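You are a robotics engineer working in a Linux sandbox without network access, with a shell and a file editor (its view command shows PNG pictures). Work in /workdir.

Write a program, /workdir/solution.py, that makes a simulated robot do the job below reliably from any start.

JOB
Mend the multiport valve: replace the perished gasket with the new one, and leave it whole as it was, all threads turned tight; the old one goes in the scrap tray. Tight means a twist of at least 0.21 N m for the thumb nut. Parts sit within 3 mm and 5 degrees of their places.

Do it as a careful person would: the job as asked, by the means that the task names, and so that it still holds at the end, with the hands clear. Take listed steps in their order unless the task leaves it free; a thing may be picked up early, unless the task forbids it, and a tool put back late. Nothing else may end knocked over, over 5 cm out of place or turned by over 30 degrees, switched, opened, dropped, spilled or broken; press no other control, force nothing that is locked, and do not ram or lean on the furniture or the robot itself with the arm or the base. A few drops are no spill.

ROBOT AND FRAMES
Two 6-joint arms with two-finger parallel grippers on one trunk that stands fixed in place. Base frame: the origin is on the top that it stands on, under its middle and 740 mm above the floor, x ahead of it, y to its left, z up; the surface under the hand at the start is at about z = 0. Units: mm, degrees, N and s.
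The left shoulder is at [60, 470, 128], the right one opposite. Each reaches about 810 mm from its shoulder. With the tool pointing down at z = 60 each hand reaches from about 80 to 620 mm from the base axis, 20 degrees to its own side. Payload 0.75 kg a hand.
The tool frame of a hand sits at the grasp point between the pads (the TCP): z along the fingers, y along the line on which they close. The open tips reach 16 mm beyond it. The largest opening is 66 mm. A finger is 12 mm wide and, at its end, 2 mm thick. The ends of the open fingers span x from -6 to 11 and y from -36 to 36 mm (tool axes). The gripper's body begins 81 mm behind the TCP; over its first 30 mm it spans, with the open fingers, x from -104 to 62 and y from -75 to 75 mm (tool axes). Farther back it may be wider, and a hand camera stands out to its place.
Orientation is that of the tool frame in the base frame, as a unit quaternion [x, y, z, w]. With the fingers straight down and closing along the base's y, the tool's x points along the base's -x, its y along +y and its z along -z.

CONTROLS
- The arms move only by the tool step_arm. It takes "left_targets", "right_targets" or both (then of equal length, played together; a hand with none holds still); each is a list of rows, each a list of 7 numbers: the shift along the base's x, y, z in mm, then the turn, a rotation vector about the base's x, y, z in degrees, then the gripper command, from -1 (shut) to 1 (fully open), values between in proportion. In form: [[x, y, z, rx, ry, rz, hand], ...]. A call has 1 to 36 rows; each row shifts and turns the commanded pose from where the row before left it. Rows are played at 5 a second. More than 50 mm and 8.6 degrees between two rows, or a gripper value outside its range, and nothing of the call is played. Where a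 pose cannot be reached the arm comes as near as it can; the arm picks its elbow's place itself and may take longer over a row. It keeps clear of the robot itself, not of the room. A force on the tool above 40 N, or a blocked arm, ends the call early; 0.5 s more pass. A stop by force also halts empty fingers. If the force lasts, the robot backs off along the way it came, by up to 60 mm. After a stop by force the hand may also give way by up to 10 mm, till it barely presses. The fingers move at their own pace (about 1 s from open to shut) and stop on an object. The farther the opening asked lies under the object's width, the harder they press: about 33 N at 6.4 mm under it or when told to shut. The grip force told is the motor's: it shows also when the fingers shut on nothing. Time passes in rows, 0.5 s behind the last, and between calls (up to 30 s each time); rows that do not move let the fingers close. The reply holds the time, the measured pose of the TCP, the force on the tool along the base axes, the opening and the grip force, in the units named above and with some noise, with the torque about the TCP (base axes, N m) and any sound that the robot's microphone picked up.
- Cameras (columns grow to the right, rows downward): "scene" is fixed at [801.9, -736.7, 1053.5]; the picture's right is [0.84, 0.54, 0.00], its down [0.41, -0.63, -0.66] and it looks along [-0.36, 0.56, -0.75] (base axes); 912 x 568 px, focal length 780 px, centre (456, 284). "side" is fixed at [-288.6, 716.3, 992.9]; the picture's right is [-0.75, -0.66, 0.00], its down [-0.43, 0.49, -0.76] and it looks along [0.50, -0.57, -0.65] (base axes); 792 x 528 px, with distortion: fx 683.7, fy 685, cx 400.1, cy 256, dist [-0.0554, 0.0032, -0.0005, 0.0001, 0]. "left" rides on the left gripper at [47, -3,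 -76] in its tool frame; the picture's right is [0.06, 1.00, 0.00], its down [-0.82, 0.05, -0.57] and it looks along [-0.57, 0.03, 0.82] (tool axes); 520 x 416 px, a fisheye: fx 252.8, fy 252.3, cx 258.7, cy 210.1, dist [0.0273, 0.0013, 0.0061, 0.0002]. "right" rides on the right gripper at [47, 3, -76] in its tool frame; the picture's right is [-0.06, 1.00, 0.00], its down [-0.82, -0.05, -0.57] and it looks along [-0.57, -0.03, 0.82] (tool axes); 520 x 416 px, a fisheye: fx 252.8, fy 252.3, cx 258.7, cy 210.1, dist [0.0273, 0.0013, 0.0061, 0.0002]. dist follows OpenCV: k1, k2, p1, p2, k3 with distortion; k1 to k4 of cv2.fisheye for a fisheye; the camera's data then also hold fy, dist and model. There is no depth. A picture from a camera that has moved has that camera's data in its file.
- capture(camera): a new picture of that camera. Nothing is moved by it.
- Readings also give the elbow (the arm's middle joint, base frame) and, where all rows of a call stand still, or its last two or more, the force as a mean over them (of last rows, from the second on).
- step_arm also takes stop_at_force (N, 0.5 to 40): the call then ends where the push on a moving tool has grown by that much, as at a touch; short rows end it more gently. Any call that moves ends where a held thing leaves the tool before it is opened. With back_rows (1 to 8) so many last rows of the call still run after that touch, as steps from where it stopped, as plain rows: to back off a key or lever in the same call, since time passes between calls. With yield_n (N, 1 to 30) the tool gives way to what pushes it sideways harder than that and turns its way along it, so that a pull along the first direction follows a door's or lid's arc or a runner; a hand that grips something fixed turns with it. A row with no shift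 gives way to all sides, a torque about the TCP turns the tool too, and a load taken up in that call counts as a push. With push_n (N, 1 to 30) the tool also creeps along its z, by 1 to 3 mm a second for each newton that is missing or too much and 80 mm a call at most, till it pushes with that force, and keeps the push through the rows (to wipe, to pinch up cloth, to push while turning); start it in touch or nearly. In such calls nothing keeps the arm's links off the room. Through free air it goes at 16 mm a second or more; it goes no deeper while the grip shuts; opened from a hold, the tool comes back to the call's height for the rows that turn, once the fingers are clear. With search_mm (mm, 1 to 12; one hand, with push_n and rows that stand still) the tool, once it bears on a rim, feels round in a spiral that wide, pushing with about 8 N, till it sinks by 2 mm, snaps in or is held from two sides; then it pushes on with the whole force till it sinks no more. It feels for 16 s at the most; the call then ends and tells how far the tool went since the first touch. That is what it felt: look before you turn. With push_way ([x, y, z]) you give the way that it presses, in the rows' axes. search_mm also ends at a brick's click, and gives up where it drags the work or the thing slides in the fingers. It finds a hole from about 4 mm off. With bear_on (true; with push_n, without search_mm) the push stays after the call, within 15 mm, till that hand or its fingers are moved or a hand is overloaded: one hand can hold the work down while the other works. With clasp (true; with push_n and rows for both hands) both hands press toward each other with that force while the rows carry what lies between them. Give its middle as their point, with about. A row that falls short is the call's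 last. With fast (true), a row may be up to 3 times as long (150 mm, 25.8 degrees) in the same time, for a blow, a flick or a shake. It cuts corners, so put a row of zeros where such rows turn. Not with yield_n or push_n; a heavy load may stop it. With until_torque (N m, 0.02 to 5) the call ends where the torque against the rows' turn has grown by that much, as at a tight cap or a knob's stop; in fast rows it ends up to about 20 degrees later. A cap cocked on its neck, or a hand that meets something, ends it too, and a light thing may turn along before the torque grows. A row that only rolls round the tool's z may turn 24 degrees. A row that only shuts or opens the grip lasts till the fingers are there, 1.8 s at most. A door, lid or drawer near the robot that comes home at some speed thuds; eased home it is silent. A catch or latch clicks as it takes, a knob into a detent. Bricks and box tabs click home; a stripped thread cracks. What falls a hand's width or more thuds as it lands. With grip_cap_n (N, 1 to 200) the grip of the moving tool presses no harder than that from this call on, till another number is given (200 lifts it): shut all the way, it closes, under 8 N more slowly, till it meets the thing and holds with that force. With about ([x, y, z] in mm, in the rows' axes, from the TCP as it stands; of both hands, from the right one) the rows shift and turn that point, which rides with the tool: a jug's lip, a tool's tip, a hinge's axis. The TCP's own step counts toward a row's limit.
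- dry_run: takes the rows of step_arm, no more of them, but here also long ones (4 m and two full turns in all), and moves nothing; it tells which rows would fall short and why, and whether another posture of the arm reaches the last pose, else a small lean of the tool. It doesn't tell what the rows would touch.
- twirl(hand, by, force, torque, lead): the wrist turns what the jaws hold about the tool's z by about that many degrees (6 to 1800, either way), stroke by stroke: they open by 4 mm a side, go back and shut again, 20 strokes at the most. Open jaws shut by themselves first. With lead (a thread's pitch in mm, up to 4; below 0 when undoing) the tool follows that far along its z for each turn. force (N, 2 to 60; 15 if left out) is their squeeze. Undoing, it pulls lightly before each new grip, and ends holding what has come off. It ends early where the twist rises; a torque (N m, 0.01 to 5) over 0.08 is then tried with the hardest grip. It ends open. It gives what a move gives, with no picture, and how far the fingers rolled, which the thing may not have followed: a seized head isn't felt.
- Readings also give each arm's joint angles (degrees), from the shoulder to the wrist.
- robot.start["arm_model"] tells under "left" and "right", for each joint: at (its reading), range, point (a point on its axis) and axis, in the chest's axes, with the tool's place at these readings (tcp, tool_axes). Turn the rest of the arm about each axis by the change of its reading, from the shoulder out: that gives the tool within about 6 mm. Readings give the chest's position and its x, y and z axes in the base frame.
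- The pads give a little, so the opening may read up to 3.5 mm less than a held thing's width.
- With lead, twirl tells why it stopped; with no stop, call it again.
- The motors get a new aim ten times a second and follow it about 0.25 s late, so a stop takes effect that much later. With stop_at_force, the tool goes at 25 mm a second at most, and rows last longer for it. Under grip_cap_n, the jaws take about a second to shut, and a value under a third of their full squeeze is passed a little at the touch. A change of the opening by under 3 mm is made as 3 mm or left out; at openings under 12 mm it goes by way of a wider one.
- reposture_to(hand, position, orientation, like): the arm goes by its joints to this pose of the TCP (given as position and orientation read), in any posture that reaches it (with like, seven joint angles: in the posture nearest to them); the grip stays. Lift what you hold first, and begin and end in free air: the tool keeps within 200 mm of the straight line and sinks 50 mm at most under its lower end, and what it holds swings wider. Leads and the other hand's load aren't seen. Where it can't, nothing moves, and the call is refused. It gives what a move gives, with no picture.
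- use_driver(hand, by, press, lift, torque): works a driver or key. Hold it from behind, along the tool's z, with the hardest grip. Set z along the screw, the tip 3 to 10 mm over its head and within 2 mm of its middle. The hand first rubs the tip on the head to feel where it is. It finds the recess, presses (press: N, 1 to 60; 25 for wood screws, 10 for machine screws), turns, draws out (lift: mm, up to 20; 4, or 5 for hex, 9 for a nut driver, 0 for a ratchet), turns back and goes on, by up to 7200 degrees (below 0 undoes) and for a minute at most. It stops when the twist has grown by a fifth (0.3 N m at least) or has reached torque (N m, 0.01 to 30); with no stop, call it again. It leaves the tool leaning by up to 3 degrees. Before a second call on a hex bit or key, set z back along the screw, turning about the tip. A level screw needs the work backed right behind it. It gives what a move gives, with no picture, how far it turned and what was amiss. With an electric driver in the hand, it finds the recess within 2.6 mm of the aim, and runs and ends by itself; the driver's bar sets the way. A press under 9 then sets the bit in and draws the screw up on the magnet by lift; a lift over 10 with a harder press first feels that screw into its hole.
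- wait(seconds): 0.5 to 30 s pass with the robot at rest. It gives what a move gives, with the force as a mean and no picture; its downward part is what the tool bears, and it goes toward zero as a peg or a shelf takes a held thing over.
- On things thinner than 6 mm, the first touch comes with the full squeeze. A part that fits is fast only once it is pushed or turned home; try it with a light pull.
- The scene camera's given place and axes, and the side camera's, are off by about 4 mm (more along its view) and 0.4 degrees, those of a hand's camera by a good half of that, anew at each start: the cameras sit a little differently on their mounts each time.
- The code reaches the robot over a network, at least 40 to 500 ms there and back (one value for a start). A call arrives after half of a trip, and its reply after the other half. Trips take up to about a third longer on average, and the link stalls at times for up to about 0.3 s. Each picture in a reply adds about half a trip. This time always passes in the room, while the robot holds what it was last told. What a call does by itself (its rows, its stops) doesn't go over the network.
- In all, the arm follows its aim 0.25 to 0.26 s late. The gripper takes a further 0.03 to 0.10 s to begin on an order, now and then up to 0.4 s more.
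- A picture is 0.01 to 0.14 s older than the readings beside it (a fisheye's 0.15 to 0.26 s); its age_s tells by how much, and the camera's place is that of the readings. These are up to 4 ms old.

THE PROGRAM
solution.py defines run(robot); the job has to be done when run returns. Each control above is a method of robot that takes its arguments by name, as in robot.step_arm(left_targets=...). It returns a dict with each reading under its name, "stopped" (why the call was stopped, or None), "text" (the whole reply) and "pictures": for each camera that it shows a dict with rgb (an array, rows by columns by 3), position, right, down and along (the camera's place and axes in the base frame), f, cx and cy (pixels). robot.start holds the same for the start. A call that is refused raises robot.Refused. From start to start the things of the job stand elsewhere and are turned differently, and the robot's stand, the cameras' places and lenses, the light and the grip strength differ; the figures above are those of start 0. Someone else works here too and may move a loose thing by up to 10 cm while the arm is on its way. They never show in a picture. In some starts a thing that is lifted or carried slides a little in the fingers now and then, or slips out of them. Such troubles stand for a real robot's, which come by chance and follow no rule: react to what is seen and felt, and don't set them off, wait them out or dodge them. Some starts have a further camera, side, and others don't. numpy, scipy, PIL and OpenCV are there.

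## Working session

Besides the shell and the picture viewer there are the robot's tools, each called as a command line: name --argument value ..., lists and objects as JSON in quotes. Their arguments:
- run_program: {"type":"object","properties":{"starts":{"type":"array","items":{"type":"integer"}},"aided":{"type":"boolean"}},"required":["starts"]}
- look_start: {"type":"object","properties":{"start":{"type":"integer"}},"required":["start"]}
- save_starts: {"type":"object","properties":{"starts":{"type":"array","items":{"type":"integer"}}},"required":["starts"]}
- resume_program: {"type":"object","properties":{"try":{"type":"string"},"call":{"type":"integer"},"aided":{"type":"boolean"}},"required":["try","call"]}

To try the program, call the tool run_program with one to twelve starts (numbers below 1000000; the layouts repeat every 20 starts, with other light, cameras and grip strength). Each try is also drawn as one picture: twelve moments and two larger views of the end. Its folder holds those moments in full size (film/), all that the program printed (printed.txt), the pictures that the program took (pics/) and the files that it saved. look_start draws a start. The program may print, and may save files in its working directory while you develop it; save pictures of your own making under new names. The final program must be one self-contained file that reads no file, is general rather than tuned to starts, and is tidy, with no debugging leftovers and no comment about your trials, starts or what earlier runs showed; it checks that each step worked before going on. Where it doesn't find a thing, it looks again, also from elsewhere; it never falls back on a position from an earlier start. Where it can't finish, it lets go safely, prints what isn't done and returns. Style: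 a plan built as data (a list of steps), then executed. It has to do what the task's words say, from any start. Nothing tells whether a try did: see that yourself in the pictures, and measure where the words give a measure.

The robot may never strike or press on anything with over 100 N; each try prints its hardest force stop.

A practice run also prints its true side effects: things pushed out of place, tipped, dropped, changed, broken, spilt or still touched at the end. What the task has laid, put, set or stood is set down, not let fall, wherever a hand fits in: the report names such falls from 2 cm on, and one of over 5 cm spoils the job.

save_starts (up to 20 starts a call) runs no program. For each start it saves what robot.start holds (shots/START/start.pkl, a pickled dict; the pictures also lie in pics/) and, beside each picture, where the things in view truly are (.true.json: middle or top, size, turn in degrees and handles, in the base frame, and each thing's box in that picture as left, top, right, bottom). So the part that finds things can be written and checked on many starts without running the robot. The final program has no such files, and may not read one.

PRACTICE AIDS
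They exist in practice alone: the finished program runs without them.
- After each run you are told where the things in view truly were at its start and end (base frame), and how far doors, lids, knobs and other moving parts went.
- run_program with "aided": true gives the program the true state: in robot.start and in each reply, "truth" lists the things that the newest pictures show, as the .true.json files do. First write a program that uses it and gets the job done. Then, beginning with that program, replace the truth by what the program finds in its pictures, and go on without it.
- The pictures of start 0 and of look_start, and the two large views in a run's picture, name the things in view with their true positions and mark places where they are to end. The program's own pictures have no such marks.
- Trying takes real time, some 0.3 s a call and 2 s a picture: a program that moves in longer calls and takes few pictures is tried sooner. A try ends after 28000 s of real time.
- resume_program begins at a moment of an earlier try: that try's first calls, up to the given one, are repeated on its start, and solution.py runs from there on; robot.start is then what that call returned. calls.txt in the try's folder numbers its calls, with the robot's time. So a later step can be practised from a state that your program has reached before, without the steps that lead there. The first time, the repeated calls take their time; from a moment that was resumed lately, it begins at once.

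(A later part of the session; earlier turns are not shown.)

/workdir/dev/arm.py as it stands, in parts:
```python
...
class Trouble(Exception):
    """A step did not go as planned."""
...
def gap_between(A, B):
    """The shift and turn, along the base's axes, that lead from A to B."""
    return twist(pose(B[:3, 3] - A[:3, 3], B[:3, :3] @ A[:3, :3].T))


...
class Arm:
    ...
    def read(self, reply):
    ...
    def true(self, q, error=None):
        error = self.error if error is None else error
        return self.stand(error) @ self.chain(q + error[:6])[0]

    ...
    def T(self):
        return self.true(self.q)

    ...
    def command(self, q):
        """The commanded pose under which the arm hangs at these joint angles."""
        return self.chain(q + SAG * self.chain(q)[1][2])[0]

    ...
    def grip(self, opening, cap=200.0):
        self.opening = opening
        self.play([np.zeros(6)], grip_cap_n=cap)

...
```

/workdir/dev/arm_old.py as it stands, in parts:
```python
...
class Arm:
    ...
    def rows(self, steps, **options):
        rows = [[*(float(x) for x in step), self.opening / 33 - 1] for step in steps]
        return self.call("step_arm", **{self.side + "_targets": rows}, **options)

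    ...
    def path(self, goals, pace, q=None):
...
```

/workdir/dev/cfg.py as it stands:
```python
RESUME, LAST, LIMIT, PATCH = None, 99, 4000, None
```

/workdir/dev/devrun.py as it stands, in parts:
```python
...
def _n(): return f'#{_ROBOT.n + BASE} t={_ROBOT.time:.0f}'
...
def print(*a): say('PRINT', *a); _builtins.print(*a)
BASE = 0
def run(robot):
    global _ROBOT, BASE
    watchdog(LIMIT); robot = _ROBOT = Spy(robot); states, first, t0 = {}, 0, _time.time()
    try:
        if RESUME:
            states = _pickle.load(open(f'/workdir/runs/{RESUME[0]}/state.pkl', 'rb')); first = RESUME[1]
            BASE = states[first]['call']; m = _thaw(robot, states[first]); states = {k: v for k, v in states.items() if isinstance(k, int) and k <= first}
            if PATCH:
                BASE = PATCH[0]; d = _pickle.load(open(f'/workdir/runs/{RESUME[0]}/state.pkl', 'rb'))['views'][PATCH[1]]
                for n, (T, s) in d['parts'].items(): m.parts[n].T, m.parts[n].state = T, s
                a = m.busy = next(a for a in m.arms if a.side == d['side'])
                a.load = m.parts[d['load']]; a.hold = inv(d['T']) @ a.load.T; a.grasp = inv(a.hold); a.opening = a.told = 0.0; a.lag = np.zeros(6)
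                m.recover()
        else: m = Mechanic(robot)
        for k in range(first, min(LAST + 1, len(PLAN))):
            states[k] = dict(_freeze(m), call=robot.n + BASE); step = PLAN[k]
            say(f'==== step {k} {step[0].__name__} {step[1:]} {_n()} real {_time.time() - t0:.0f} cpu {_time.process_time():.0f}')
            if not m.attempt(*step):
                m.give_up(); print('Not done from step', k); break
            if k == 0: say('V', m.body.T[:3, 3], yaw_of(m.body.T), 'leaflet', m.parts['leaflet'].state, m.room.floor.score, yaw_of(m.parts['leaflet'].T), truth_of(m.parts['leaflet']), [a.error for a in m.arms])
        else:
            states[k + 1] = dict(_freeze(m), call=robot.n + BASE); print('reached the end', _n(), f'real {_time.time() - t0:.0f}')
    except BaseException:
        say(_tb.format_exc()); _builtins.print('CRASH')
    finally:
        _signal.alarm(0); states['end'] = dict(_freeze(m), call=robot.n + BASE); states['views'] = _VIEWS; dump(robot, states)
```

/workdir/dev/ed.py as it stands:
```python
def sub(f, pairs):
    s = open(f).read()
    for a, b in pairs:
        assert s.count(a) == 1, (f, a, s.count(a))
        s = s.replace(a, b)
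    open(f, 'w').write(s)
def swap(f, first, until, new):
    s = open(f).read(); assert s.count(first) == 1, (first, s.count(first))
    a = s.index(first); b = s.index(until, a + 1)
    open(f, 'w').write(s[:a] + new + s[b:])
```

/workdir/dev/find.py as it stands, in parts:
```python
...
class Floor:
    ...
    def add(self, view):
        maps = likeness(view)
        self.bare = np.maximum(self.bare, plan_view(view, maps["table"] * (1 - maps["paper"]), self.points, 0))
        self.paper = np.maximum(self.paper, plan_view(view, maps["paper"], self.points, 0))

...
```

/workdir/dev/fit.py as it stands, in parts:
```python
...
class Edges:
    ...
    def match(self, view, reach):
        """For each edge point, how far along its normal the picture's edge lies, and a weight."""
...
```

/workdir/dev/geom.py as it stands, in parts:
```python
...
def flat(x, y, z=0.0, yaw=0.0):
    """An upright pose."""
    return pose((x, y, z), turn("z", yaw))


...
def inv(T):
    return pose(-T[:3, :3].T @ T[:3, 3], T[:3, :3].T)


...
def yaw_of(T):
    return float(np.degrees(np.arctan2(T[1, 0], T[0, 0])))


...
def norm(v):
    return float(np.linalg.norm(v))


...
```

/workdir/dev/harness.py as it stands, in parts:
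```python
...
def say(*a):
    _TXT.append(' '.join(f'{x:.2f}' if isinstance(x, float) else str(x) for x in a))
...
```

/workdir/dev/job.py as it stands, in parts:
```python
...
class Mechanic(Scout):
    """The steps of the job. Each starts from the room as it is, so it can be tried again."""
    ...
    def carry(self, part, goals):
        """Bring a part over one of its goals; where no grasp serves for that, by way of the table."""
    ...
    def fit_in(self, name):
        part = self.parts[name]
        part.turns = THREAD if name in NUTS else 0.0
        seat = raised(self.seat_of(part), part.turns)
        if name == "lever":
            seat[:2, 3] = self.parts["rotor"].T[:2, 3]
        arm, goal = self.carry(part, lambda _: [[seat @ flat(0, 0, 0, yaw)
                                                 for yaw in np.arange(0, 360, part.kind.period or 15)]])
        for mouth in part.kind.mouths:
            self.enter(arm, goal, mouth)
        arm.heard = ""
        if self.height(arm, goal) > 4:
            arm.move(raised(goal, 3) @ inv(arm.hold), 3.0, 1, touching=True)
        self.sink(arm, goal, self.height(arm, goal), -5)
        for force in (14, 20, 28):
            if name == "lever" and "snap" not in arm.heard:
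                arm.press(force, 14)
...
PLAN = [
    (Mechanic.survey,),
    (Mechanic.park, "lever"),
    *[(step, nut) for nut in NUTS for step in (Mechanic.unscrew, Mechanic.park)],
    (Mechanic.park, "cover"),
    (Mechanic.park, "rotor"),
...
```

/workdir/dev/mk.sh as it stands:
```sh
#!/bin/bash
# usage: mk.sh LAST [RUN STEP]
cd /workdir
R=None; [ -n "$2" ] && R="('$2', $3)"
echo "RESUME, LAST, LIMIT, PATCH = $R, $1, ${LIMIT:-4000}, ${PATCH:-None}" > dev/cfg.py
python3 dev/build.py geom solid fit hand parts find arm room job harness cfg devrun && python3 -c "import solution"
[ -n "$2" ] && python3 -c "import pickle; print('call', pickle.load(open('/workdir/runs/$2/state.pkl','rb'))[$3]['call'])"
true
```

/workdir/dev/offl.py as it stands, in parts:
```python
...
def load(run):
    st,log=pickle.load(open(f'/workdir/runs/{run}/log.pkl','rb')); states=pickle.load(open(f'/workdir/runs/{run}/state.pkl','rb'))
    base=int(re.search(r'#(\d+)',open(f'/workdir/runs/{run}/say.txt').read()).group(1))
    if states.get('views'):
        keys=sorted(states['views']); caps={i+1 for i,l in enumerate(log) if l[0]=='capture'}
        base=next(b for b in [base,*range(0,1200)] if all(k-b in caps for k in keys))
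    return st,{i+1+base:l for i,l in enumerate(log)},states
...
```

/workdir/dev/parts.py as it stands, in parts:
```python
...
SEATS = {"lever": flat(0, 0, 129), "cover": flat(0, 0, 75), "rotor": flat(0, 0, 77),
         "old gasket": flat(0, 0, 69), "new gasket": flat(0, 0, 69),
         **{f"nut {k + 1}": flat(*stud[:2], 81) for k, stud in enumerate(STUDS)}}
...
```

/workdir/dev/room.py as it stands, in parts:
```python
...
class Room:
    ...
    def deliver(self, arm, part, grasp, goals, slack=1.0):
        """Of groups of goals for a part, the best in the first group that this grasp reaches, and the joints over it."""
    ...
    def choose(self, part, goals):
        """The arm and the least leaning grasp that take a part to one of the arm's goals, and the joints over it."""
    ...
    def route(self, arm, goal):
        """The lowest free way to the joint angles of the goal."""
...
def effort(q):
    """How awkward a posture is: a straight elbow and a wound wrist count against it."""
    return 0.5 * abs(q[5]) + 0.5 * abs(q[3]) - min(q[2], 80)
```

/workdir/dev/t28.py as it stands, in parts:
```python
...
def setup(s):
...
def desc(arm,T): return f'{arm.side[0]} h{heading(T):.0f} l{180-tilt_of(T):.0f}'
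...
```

```bash
cd /workdir/runs; for s in 44 48 49; do echo "== $s"; grep -v "sink" 037_start$s/say.txt | grep -B7 -A16 PRINT | head -26 | cut -c1-200; done
```

```text
== 44
#360 t=931 look right arm [-0.1 -0.   0.1  0.   0.   0. ] rotor:125/0.80 new gasket:2/0.61 nut 1:47/0.96 nut 2:37/0.92 body:291/0.98
       rotor moved [-0.1 -0.1  0.2  0.1 -0.   0.4] at [190.9  -3.3  77.4] y-0 t0.1 true [190, 0, 110] y0 t0 err [ 0.8 -3.4  0.4]
misfit rotor 0.34 0.41 0.14 0.27 False
==== step 13 fit_in ('cover',) #360 t=931 real 687 cpu 55
#362 t=938 look right arm [0. 0. 0. 0. 0. 0.] lever:63/0.94 cover:235/0.82
       cover moved [-0.8  0.4 -0.  -0.  -0.2  0.1] at [ 421.  -450.6    0.5] y-90 t0.2 true [425, -462, 25] y-90 t0 err [-4.1 -6.4  0.6]
#367 t=946 took cover right T [ 424.6 -450.5   52.8] head 0 lean 0 q [  2.  11. 111.   3.  59.   0.] gap 0.00
PRINT fit_in cover: the fingers missed the cover
wide cover 0.04 26/0.08
#372 t=954 look right arm [0. 0. 0. 0. 0. 0.] lever:63/0.95 cover:12/0.04
       cover moved [-1.6 -2.5 -0.7 -0.1  0.  -1.9] at [ 418.5 -449.    -0.1] y-92 t0.3 true [344, -485, 25] y-92 t0 err [73.8 18.2 -0. ]
#374 t=957 look right arm [0. 0. 0. 0. 0. 0.] lever:55/1.00
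#374 t=957 spot cover [ 339.9 -472.3   -0.1] y-92 t0 102 0.76 0.47 true [344, -485, 25] y-92 t0 err [-4.8 -5.3 -0.1]
#376 t=962 look right arm [0. 0. 0. 0. 0. 0.] lever:56/0.96 cover:233/0.82 nut 3:63/0.97
       cover moved [-0.2 -0.   0.4 -0.1 -0.3 -0.1] at [ 339.9 -472.1    0.3] y-92 t0.1 true [344, -485, 25] y-92 t0 err [-4.8 -4.9  0.4]
#379 t=968 took cover right T [ 342.9 -471.4   51.6] head -3 lean 0 q [ -1.  -2. 128.   4.  55.  -1.] gap 39.20
#382 t=974 look right arm [0. 0. 0. 0. 0. 0.] lever:57/0.95 cover:299/0.94 nut 3:56/0.98
       cover moved [ 0.1  0.3  0.5  0.1 -0.1 -0. ] at [ 341.  -472.2   87.4] y-92 t0.5 true [345, -486, 112] y-91 t1 err [-4.9 -4.1  0.5]
#384 t=979 look right arm [0. 0. 0. 0. 0. 0.] cover:298/0.91 body:39/0.74
       cover moved [ 0.1  0.   0.1 -0.1 -0.   0. ] at [191.2  -1.9 155.5] y-0 t0.7 true [208, 2, 180] y0 t0 err [ 1.2 -3.8  0.5]
#386 t=982 look right arm [0. 0. 0. 0. 0. 0.] cover:324/0.96 rotor:5/0.62 nut 2:10/1.00 body:57/0.86
       cover moved [ 0.  0. -0.  0. -0. -0.] at [193.2  -5.7 121.6] y-1 t0.1 true [210, -3, 147] y0 t0 err [ 1.1 -3.1 -0.3]
#396 t=995 look right arm [ 0.1  0.   0.  -0.   0.   0. ] cover:325/0.96 rotor:14/0.39 nut 2:11/1.00 body:84/0.99
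       cover moved [-0.  -0.2 -0.  -0.1 -0.   0. ] at [190.9  -3.2  97.6] y-1 t0.3 true [208, 0, 122] y0 t1 err [ 0.9 -3.6  0.6]
--
       lever moved [ 0.1  0.1  0.1 -0.5 -0.  -0.2] at [190.6  -3.7 129.3] y-0 t1.0 true [164, -1, 139] y0 t0 err [ 0.7 -2.6  0.7]
== 48
#296 t=921 look left arm [0. 0. 0. 0. 0. 0.] rotor:138/0.89
       rotor moved [-0.   0.  -0.1 -0.  -0.1  0.1] at [497.4 515.4  -0.4] y46 t0.2 true [492, 511, 33] y45 t0 err [ 5.2  4.4 -0.4]
==== step 10 scrap ('old gasket',) #296 t=921 real 639 cpu 40
#299 t=931 look right arm [-0.3  0.2  0.1  0.   0.  -0. ] old gasket:216/0.80 new gasket:267/0.87 tray:18/0.61 body:552/0.77
       old gasket moved [ 0.2  0.5 -0.4  0.1 -0.1  0.1] at [145.4  54.4  68.6] y0 t0.1 true [140, 50, 73] y0 t0 err [ 5.4  4.4 -0.4]
#305 t=943 took old gasket right T [175.3  55.3  88.6] head -0 lean 8 q [74. 40. 56.  9. 87. 73.] gap 4.30
  #307 t=947.1 step_arm ['stopped in row 6 (right hand): the held thing left the tool; the commanded pose is now the measured one'] STOPPED stopped in row 6 (right hand): the held thing left the tool;
PRINT scrap old gasket: stopped in row 6 (right hand): the held thing left the tool; the commanded pose is now the measured one
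#313 t=964 look left arm [-0.1 -0.4 -0.2  0.   0.  -0. ] new gasket:192/0.89 nut 2:23/0.85 nut 3:28/0.99 tray:18/0.56 body:443/0.62
#313 t=964 spot old gasket [145.9  53.7  71.3] y3 t1 144 0.81 0.50 true [140, 50, 73] y3 t0 err [5.9 3.8 2.3]
#316 t=976 look right arm [ 0.1  0.1  0.1 -0.   0.   0. ] old gasket:246/0.79 new gasket:250/0.92 tray:21/0.66 body:507/0.77
       old gasket moved [-0.4  0.3 -3.3  0.7 -0.7 -0.1] at [145.5  54.   68. ] y3 t1.3 true [140, 50, 73] y3 t0 err [ 5.4  4.  -1. ]
#321 t=986 took old gasket right T [175.1  56.2  87. ] head 3 lean 7 q [75. 40. 56.  8. 87. 71.] gap 4.30
wide old gasket 0.69 368/0.69
#325 t=994 look right arm [-0.1  0.  -0.3  0.   0.   0. ] old gasket:367/0.69 new gasket:222/0.94 nut 3:6/1.00 tray:42/0.63 body:408/0.97
       old gasket moved [0.2 0.2 0.6 0.2 1.2 0. ] at [138.6  27.9 175.4] y4 t1.3 true [133, 24, 180] y3 t1 err [ 5.5  3.8 -0.6]
#327 t=999 look right arm [0. 0. 0. 0. 0. 0.] old gasket:473/0.79 tray:30/0.69
       old gasket moved [ 0.1 -0.2 -0.6 -0.2  0.  -0.1] at [ 213.4 -265.   103.3] y60 t0.6 true [208, -269, 108] y60 t1 err [ 5.4  4.1 -0.7]
wide tray 0.67 29/0.63
#328 t=999 look right arm [0. 0. 0. 0. 0. 0.] old gasket:471/0.79 tray:29/0.67
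       tray moved [ 0.1  0.3  5.3 -0.   0.2 -0.9] at [ 215.3 -263.     1.4] y64 t0.2 true [209, -268, 16] y-25 t0 err [6.4 5.1 1.4]
       old gasket moved [-0.  0.  0. -0. -0.  0.] at [ 213.4 -265.   103.3] y60 t0.8 true [208, -269, 108] y60 t1 err [ 5.4  4.  -0.7]
#338 t=1018 look right arm [0. 0. 0. 0. 0. 0.] old gasket:380/0.91 nut 3:39/0.91 tray:134/0.83
       old gasket moved [ 0.   0.1 -0.6  0.1 -0.2 -0.1] at [ 215.3 -262.9    2.4] y60 t0.1 true [210, -267, 8] y60 t0 err [ 5.3  4.1 -1.6]
--
       lever moved [-0.3  0.1 -0.7 -0.1 -0.   0. ] at [144.7  54.4 129.8] y-0 t0.4 true [114, 51, 139] y-1 t0 err [4.7 3.7 0.7]
== 49
==== step 8 park ('cover',) #260 t=794 real 568 cpu 34
#263 t=805 look left arm [-0.2 -0.1 -0.   0.  -0.   0. ] cover:157/0.89 rotor:42/0.86 nut 3:42/0.87 tray:83/0.94 body:140/0.92
       cover moved [ 0.1 -0.1 -0.2  0.   0.  -0. ] at [133.9  49.8  74.8] y-0 t0.0 true [158, 50, 100] y0 t0 err [-6.1 -0.3 -0.2]
#267 t=813 took cover left T [133.8  49.3 127.5] head -135 lean 15 q [ 74.  11.  97.  13.  64. -66.] gap 38.10
#270 t=820 look left arm [0. 0. 0. 0. 0. 0.] cover:337/0.91 nut 3:42/0.88 tray:50/0.90 body:48/0.87
       cover moved [ 0.1 -0.2  0.7 -0.2 -0.2 -0.1] at [133.8  50.8 159. ] y-1 t0.5 true [158, 51, 184] y0 t0 err [-6.2 -0.6  0. ]
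  #271 t=829.6 step_arm ['heard: thud', 'stopped in row 34 (left hand): the held thing left the tool; the commanded pose is now the measured one'] STOPPED stopped in row 34 (left hand): the held thing
PRINT park cover: stopped in row 34 (left hand): the held thing left the tool; the commanded pose is now the measured one
#276 t=838 look left arm [0. 0. 0. 0. 0. 0.] 
#276 t=838 spot cover [452.8 468.8  -0.3] y135 t0 144 0.83 0.63 true [444, 484, 25] y136 t0 err [-3.9 -2.5 -0.3]
#278 t=843 look left arm [0. 0. 0. 0. 0. 0.] cover:229/0.84
       cover moved [ 0.4 -0.4  0.1  0.1 -0.1  0.1] at [452.8 469.3  -0.2] y135 t0.3 true [444, 484, 25] y136 t0 err [-3.8 -2.  -0.2]
#282 t=851 took cover left T [456.3 469.7  51.6] head 1 lean 0 q [  0.  15. 105.  -1.  58.   0.] gap 38.10
#285 t=857 look left arm [0. 0. 0. 0. 0. 0.] cover:380/0.95
       cover moved [ 0.1  0.1  0.3 -0.1  0.1  0. ] at [452.5 469.4  82.3] y135 t0.5 true [443, 484, 108] y135 t0 err [-3.1 -1.9 -0.5]
#287 t=859 look left arm [0. 0. 0. 0. 0. 0.] cover:376/0.94
       cover moved [-0.  0. -0.  0.  0. -0.] at [440.7 470.8  85.4] y135 t0.0 true [431, 485, 110] y135 t0 err [-3.1 -1.4  0.4]
#296 t=874 look left arm [0. 0. 0. 0. 0. 0.] cover:307/0.88
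       cover moved [ 0.5  0.6  0.1  0.7 -0.7  0. ] at [441.4 470.1  -0. ] y135 t0.3 true [432, 485, 25] y135 t0 err [-3.2 -2.1  0. ]
==== step 9 park ('rotor',) #296 t=874 real 626 cpu 40
#299 t=884 look right arm [-0.2 -0.4 -0.2  0.1  0.   0. ] rotor:165/0.86 old gasket:27/0.96 new gasket:245/0.88 nut 1:12/1.00 body:233/0.92
       rotor moved [-0.5  0.7 -0.1  0.1  0.2 -0.3] at [133.3  50.6  76.9] y-1 t0.1 true [140, 51, 110] y0 t0 err [-6.5 -0.5 -0.1]
#305 t=894 took rotor right T [134.1  50.5 144.6] head 134 lean 22 q [ 75.  27.  71.  19.  71. -66.] gap 16.80
#308 t=898 look right arm [0. 0. 0. 0. 0. 0.] rotor:204/0.84 old gasket:21/0.76 new gasket:240/0.86 nut 1:15/0.88 body:124/0.87
--
       lever moved [ 0.4  0.  -0.1  0.2 -0.1 -0.4] at [133.5  49.7 129.1] y-1 t0.6 true [115, 50, 139] y0 t0 err [-7.5 -0.   0.1]
```

```bash
cd /workdir; cat dev/build.py; ls runs/037_start40 runs/037_start40/pics | head -30; cat runs/037_start40/printed.txt
```

```text
import sys,re
mods=sys.argv[1:]; out=[]
for k,m in enumerate(mods):
    s=open(f'/workdir/dev/{m}.py').read()
    s=re.sub(r'^from (geom|solid|fit|hand|arm|model\w*|parts|find|room|job) import \*\n','',s,flags=re.M)
    out.append(s.strip('\n'))
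open('/workdir/solution.py','w').write('\n\n\n'.join(out)+'\n')
runs/037_start40:
calls.txt
film
film.png
log.pkl
pics
printed.txt
say.txt
solution.py
state.pkl

runs/037_start40/pics:
000_left.json
000_left.png
000_right.json
000_right.png
000_scene.json
000_scene.png
000_side.json
000_side.png
002_left.json
002_left.png
005_right.json
005_right.png
006_scene.json
006_scene.png
009_left.json
009_left.png
013_left.json
013_left.png
reached the end #663 t=1775 real 1238
```

View /workdir/runs/037_start49/film.png

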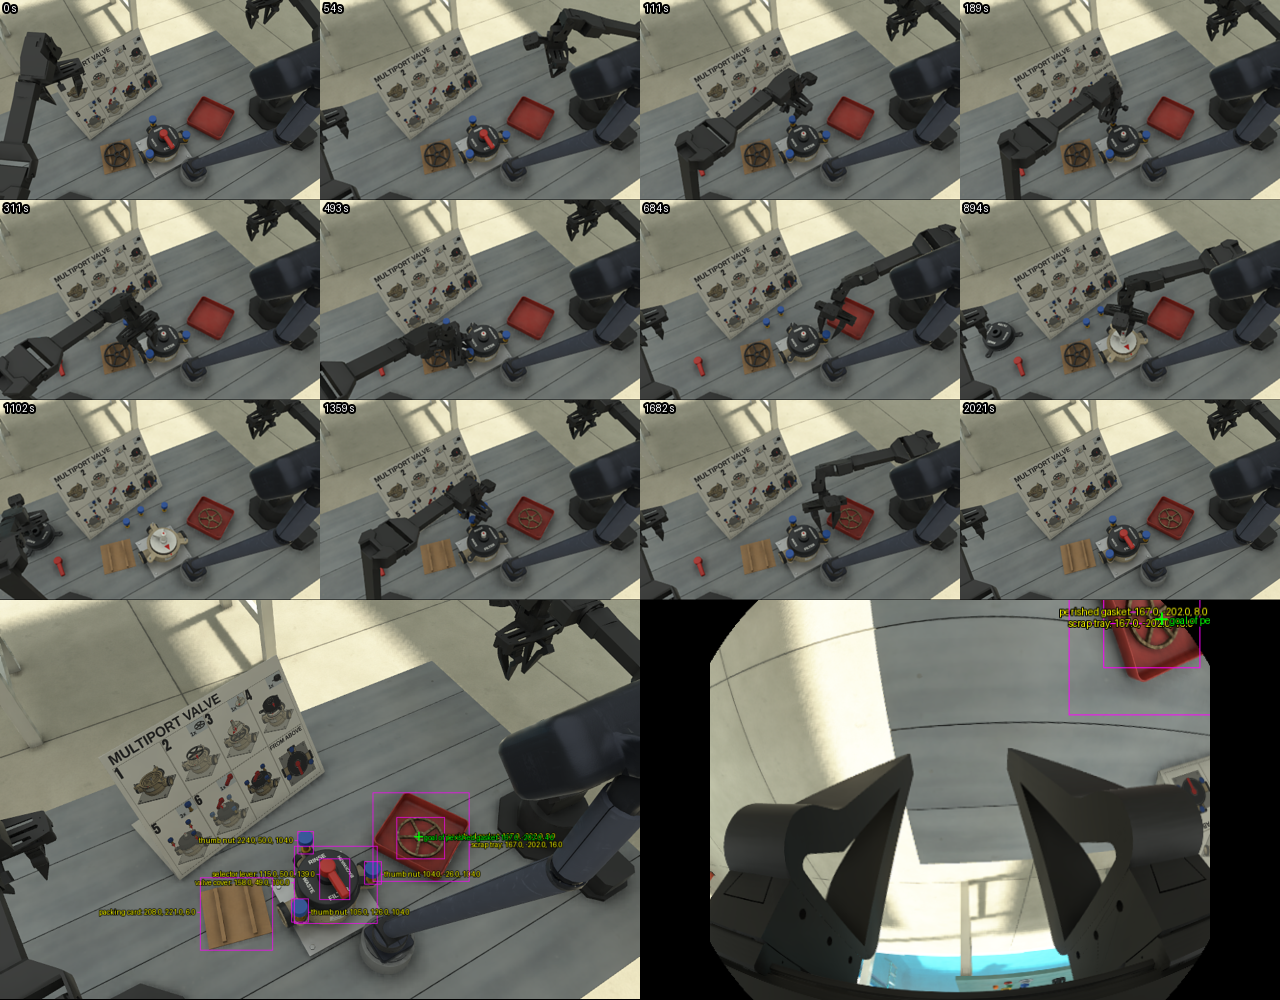

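```bash
cd /workdir/dev; cat t28.py | head -50; python3 - <<'E'
import json,glob
out=[]
for s in range(20):
    t=None
    for f in glob.glob(f'/workdir/shots/{s}/pics/*.true.json'):
        d=json.load(open(f)); d=d if isinstance(d,list) else d.get('things',d)
        for x in d:
            if x['name']=='new gasket': t=x
    out.append(t and t['yaw'])
print(out); print(t)
E
```

```text
from t22 import *
from room import *
np.set_printoptions(suppress=True, precision=0, linewidth=200)
def setup(s):
    st=pickle.load(open(f'/workdir/shots/{s}/start.pkl','rb')); tr=truth(s)
    class R: start=st
    arms=[Arm(R,x) for x in('left','right')]; room=Room(arms); P=room.parts; V=tr['valve']
    P['body'].T,P['body'].state=V,'fixed'
    for n in SEATS: P[n].T,P[n].state=V@SEATS[n],'seated'
    for n,k in (('new gasket','gasket'),('tray','tray'),('leaflet','leaflet'),('card','card')): P[n].T,P[n].state=tr[k],'loose'
    room.floor.bare[:]=1
    return arms,room,P,V
def desc(arm,T): return f'{arm.side[0]} h{heading(T):.0f} l{180-tilt_of(T):.0f}'
if __name__=='__main__':
  for s in map(int,sys.argv[1:]):
    arms,room,P,V=setup(s); out=[]; print('start',s,V[:2,3])
    def carry(n,goals,state):
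        t=time.time(); c=room.choose(P[n],goals)
        if not c: out.append(f'{n}: NONE'); return
        arm,g,q=c; goal,q2=room.deliver(arm,P[n],g,goals(arm),0.3)
        arm.q=q; arm.load,arm.hold,P[n].state=P[n],inv(g),'held'; path=room.route(arm,q2); arm.load=None
        out.append(f'{n}: {desc(arm,P[n].T@g)}->{goal[:2,3]} {len(path)}r {time.time()-t:.1f}s'); P[n].T,P[n].state=goal,state
    park=lambda n: carry(n,lambda a:room.spots(P[n],P[n].kind.rests[0],a),'loose')
    seat=lambda n: carry(n,lambda a:[[raised(V@SEATS[n],6*(n in NUTS))@flat(0,0,0,y) for y in np.arange(0,360,P[n].kind.period or 15)]],'seated')
    park('lever')
    for n in NUTS:
        t=time.time(); sw=room.sweep(P[n],V@SEATS[n]); out.append(f'[{desc(sw[0],sw[1])} {sw[2]} {time.time()-t:.1f}s]' if sw else '[NONE]'); P[n].T=raised(P[n].T,6); park(n)
    park('cover'); park('rotor'); print('  ',' | '.join(out)); out=[]
    carry('old gasket',lambda a:[[flat(*P['tray'].T[:2,3],4,y) for y in range(0,360,15)]],'loose')
    for n in ['new gasket','rotor','cover',*NUTS,'lever']: seat(n)
    print('  ',' | '.join(out))
[-106.0, -119.0, -100.0, -47.0, -81.0, -66.0, -100.0, -65.0, -64.0, -93.0, -75.0, -50.0, -75.0, -61.0, -105.0, -78.0, -75.0, -72.0, -44.0, -80.0]
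{'name': 'new gasket', 'centre': [395.0, 296.0, 16.0], 'size': [103.0, 103.0, 8.0], 'yaw': -80.0, 'tilt': 0, 'foot_top_z': [12.0, 20.0], 'box': [309, 126, 377, 191]}
```

```bash
cd /workdir/dev; export OMP_NUM_THREADS=1; cat > t41.py <<'E'
from t28 import *
for s in range(20):
    arms,room,P,V=setup(s)
    for n in SEATS:
        if n!='new gasket': P[n].state='lost'
    p=P['new gasket']; seat=V@SEATS['new gasket']; alls=[seat@flat(0,0,0,y) for y in range(0,360,72)]
    near=sorted(alls,key=lambda g:abs(yaw_of(inv(g)@p.T))); o=[]
    for goals in ([alls],[near[:1]]):
        c=room.choose(p,lambda a:goals)
        if not c: o.append('NONE'); continue
        arm,g,q=c; goal,q2=room.deliver(arm,p,g,goals,0.3)
        o.append(f'{desc(arm,p.T@g)} e{effort(q):.0f} -> y{yaw_of(goal):.0f} e{effort(q2):.0f} q{q2.round(0)}')
    print(s,V[:2,3],f'{yaw_of(p.T):.0f}',' || '.join(o))
E
python3 t41.py
```

```text
0 [290.   0.] -16 l h-52 l0 e-75 -> y0 e-50 q[65. 31. 64.  0. 85. 29.] || l h-52 l0 e-75 -> y0 e-50 q[65. 31. 64.  0. 85. 29.]
1 [140.  50.] -29 l h-29 l8 e-70 -> y0 e-41 q[72. 18. 85.  8. 79. 70.] || l h-29 l8 e-70 -> y0 e-41 q[72. 18. 85.  8. 79. 70.]
2 [140.   0.] -10 l h-82 l8 e-74 -> y72 e-30 q[74. 28. 70.  8. 85. 73.] || l h-10 l8 e-54 -> y0 e-30 q[74. 28. 70.  8. 85. 73.]
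3 [240.   0.] 43 l h-29 l0 e-72 -> y0 e-51 q[69. 38. 52. -0. 90. -3.] || l h-29 l0 e-72 -> y72 e-27 q[66. 33. 60.  0. 87. 66.]
4 [190.   0.] 9 l h-63 l0 e-77 -> y0 e-58 q[74. 34. 59. -0. 87.  2.] || l h-63 l0 e-77 -> y0 e-58 q[74. 34. 59. -0. 87.  2.]
5 [140.  50.] 24 l h-48 l8 e-75 -> y72 e-41 q[72. 18. 85.  8. 79. 70.] || l h24 l8 e-42 -> y0 e-41 q[72. 18. 85.  8. 79. 70.]
6 [240.  50.] -10 l h-10 l0 e-73 -> y-72 e-69 q[67. 27. 71. -0. 82. -5.] || l h-10 l0 e-73 -> y0 e-45 q[64. 23. 77.  0. 80. 64.]
7 [290.   0.] 25 l h-47 l0 e-76 -> y0 e-37 q[64. 44. 40. -0. 95. -8.] || l h-47 l0 e-76 -> y0 e-37 q[64. 44. 40. -0. 95. -8.]
8 [140.  50.] 26 l h-46 l8 e-73 -> y72 e-41 q[72. 18. 85.  8. 79. 70.] || l h26 l8 e-41 -> y0 e-41 q[72. 18. 85.  8. 79. 70.]
9 [140.  50.] -3 l h-75 l8 e-73 -> y72 e-41 q[72. 18. 85.  8. 79. 70.] || l h-3 l8 e-54 -> y0 e-41 q[72. 18. 85.  8. 79. 70.]
10 [290.   0.] 15 l h-57 l0 e-75 -> y0 e-37 q[64. 44. 40. -0. 95. -8.] || l h-57 l0 e-75 -> y0 e-37 q[64. 44. 40. -0. 95. -8.]
11 [290. -50.] 40 l h-68 l0 e-74 -> y72 e-26 q[67. 44. 41.  0. 95. 31.] || l h-68 l0 e-74 -> y72 e-26 q[67. 44. 41.  0. 95. 31.]
12 [190.   0.] 15 l h-57 l0 e-79 -> y0 e-58 q[74. 34. 59.  0. 87.  2.] || l h-57 l0 e-79 -> y0 e-58 q[74. 34. 59.  0. 87.  2.]
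13 [240. -50.] 29 l h-43 l0 e-72 -> y72 e1 q[68. 48. 33.  0. 99. 68.] || l h-79 l0 e-70 -> y0 e-32 q[ 69.  38.  51.  -0.  90. -39.]
14 [240. -50.] -15 l h-51 l0 e-76 -> y0 e-33 q[72. 38. 51.  0. 90. 36.] || l h-51 l0 e-76 -> y0 e-33 q[72. 38. 51.  0. 90. 36.]
15 [190. -50.] 12 l h-60 l0 e-78 -> y0 e-27 q[ 76.  50.  29.  -0. 101.   4.] || l h-96 l0 e-58 -> y0 e-42 q[ 75.  34.  58.  -0.  87. -33.]
16 [240. -50.] 15 l h-57 l0 e-72 -> y72 e1 q[68. 48. 33.  0. 99. 68.] || l h-21 l0 e-70 -> y0 e-33 q[72. 38. 52.  0. 90. 36.]
17 [190.   0.] 18 l h-54 l0 e-79 -> y0 e-58 q[74. 34. 60.  0. 87.  2.] || l h-54 l0 e-79 -> y0 e-58 q[74. 34. 60.  0. 87.  2.]
18 [290.   0.] 46 l h-62 l0 e-73 -> y72 e-50 q[65. 31. 64.  0. 85. 29.] || l h-62 l0 e-73 -> y72 e-50 q[65. 31. 64.  0. 85. 29.]
19 [240.  50.] 10 l h-26 l0 e-79 -> y0 e-64 q[68. 17. 86.  0. 77. 32.] || l h-26 l0 e-79 -> y0 e-64 q[68. 17. 86.  0. 77. 32.]
```

```bash
cd /workdir/runs; grep -H "^PRINT" 02[0-9]_*/say.txt 030_*/say.txt 037_*/say.txt | grep -v "reached the end" | sed 's/say.txt:PRINT//; s/; the commanded.*//' | cut -c1-130 | awk '!s[$0]++' | head -70; python3 - <<'E'
import re,glob,numpy as np
for f in sorted(glob.glob('026_*/say.txt')+glob.glob('030_*/say.txt')+glob.glob('037_*/say.txt')):
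    txt=open(f).read().split('\n'); out=[]
    for i,l in enumerate(txt[:-1]):
        m=re.match(r'#(\d+) t=\d+ look',l); n=re.match(r'\s+(.*) moved \[(.*?)\] at \[(.*?)\]',txt[i+1])
        if m and n:
            d=np.array(n.group(2).split(),float); z=float(n.group(3).split()[2])
            if (np.linalg.norm(d[:3])>3.5 or np.linalg.norm(d[3:5])>6) and z>30: out.append(f'{n.group(1)}#{m.group(1)}:{np.linalg.norm(d[:3]):.0f}/{np.linalg.norm(d[3:5]):.0f}')
    if out: print(f[:11],' '.join(out[:8]))
E
```

```text
020_start1/ survey : the new gasket is not to be found
020_start12/ survey : the new gasket is not to be found
020_start12/ Not done from step 0
022_start0/ park nut 1: nut 1 is still on its thread
022_start0/ park cover: stopped in row 6 (left hand): the held thing left the tool
022_start0/ park cover: the cover is not to be found
022_start0/ Not done from step 8
022_start1/ scrap old gasket: the fingers missed the old gasket
022_start1/ scrap old gasket: stopped in row 9 (right hand): the force on the tool passed its limit at 50 N (the readings are from
022_start1/ scrap old gasket: stopped in row 6 (right hand): the force on the tool passed its limit at 42 N (the readings are from
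022_start1/ recover : stopped in row 6 (right hand): the force on the tool passed its limit at 40 N (the readings are from after t
022_start1/ recover : stopped in row 8 (right hand): the force on the tool passed its limit at 40 N (the readings are from after t
022_start1/ park old gasket: stopped in row 6 (right hand): the force on the tool passed its limit at 40 N (the readings are from 
022_start1/ park old gasket: stopped in row 8 (right hand): the force on the tool passed its limit at 40 N (the readings are from 
022_start1/ park old gasket: stopped in row 5 (right hand): the force on the tool passed its limit at 40 N (the readings are from 
022_start1/ clear_hands : stopped in row 7 (right hand): the force on the tool passed its limit at 40 N (the readings are from aft
022_start1/ clear_hands : stopped in row 5 (right hand): the force on the tool passed its limit at 40 N (the readings are from aft
022_start1/ clear_hands : stopped in row 7 (right hand): the force on the tool passed its limit at 45 N (the readings are from aft
022_start1/ clear_hands : stopped in row 8 (right hand): the force on the tool passed its limit at 44 N (the readings are from aft
022_start1/ Not done from step 10
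022_start12/ park nut 3: the nut 3 is not seen in the fingers
022_start12/ fit_in new gasket: the new gasket is not seen in the fingers
022_start12/ fit_in nut 3: the nut 3 is not seen in the fingers
022_start12/ fit_in lever: the lever does not sit in its place
022_start12/ Not done from step 21
022_start3/ park lever: the lever cannot be taken to its place as it is held
022_start3/ Not done from step 1
026_start1/ unscrew nut 3: the fingers have lost nut 3
026_start1/ park nut 3: no grasp takes the nut 3 to its place
026_start1/ Not done from step 7
026_start15/ fit_in cover: stopped in row 7 (left hand): the held thing left the tool
026_start5/ scrap old gasket: the fingers missed the old gasket
026_start6/ fit_in nut 2: no grasp takes the nut 2 to its place
026_start6/ Not done from step 16
026_start7/ fit_in lever: the lever does not sit in its place
026_start8/ fit_in lever: the lever does not sit in its place
028_start6/ fit_in nut 2: the nut 2 does not sit in its place
028_start6/ fit_in nut 2: the nut 2 does not come away
028_start6/ Not done from step 16
029_start6/ fit_in nut 2: the left hand cannot reach [353. 216.  98.]
030_start10/ fit_in nut 1: the nut 1 has not gone down into its place
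030_start14/ fit_in new gasket: the new gasket is not seen in the fingers
030_start19/ park lever: the lever is not seen in the fingers
030_start19/ Not done from step 1
030_start22/ scrap old gasket: the old gasket does not come to stand
030_start9/ park lever: stopped in row 22 (left hand): the force on the tool passed its limit at 41 N (the readings are from after
030_start9/ park lever: the lever is not seen in the fingers
030_start9/ Not done from step 1
037_start44/ fit_in cover: the fingers missed the cover
037_start48/ scrap old gasket: stopped in row 6 (right hand): the held thing left the tool
037_start49/ park cover: stopped in row 34 (left hand): the held thing left the tool
026_start0/ cover#253:5/0 rotor#274:5/1
026_start13 cover#385:4/1
026_start2/ cover#263:4/0 cover#393:5/0
030_start1/ cover#266:6/0
030_start12 nut 2#164:4/7
030_start14 new gasket#337:3/6
030_start25 nut 2#507:4/4 nut 2#521:4/5
030_start9/ lever#46:8/2 lever#50:12/8 lever#58:17/10 lever#62:17/9 lever#66:18/11
037_start41 nut 3#250:4/5 nut 3#605:5/5
037_start42 rotor#379:5/2
037_start49 cover#422:7/0
```

```bash
cd /workdir/dev; python3 - <<'E'
from ed import *
sub('job.py',[("""        arm, goal = self.carry(part, lambda _: [[seat @ flat(0, 0, 0, yaw)
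                                                 for yaw in np.arange(0, 360, part.kind.period or 15)]])
""","""        period = part.kind.period
        yaws = [period * round(yaw_of(inv(seat) @ part.T) / period)] if period else range(0, 360, 15)
        arm, goal = self.carry(part, lambda _: [[seat @ flat(0, 0, 0, yaw) for yaw in yaws]])
""")])
sub('devrun.py',[("BASE = 0\n","""BASE = 0
_RNG = np.random.default_rng(); _travel = Mechanic.travel; _DROPPED = set(); _STEP = [0]
def _dropping(self, arm, q):
    if not (DROP and arm.load and _STEP[0] not in _DROPPED and _RNG.random() < DROP.get(arm.load.name.rstrip(' 123'), 0)):
        return _travel(self, arm, q)
    _DROPPED.add(_STEP[0]); path = self.room.route(arm, q); k = int(_RNG.integers(1, len(path) + 1))
    aim = arm.command(arm.q + arm.lag); rows = []
    for j, p in enumerate(path[:k + 3] + path[-1:] * max(0, k + 3 - len(path))):
        new = arm.command(p); step = gap_between(aim, new); aim = new; n = int(max(norm(step[:3]) / 49, norm(step[3:]) / 8.5)) + 1
        rows += [[*map(float, step / n), -1.0 if j < k else (arm.load.kind.width + 9) / 33 - 1]] * n
    for j in range(0, len(rows), 36): arm.read(arm.robot.step_arm(**{arm.side + '_targets': rows[j:j + 36]}))
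    arm.lag = np.zeros(6); arm.grip(0.0)
    say(_n(), 'INJECT', arm.load.name, k, len(path), (arm.T @ arm.hold)[:3, 3], 'gap', arm.gap)
    raise Trouble('injected')
Mechanic.travel = _dropping
"""),("step = PLAN[k]\n","step = PLAN[k]; _STEP[0] = k\n")])
sub('mk.sh',[('PATCH = $R','PATCH, DROP = $R'),('${PATCH:-None}"','${PATCH:-None}, ${DROP:-None}"')])
E
cd ..; DROP="{'cover':.8,'rotor':.4,'lever':.35,'old gasket':.5,'new gasket':.6,'nut':.12}" LIMIT=3600 dev/mk.sh 99; cat dev/cfg.py
```

```text
RESUME, LAST, LIMIT, PATCH, DROP = None, 99, 3600, None, {'cover':.8,'rotor':.4,'lever':.35,'old gasket':.5,'new gasket':.6,'nut':.12}
```

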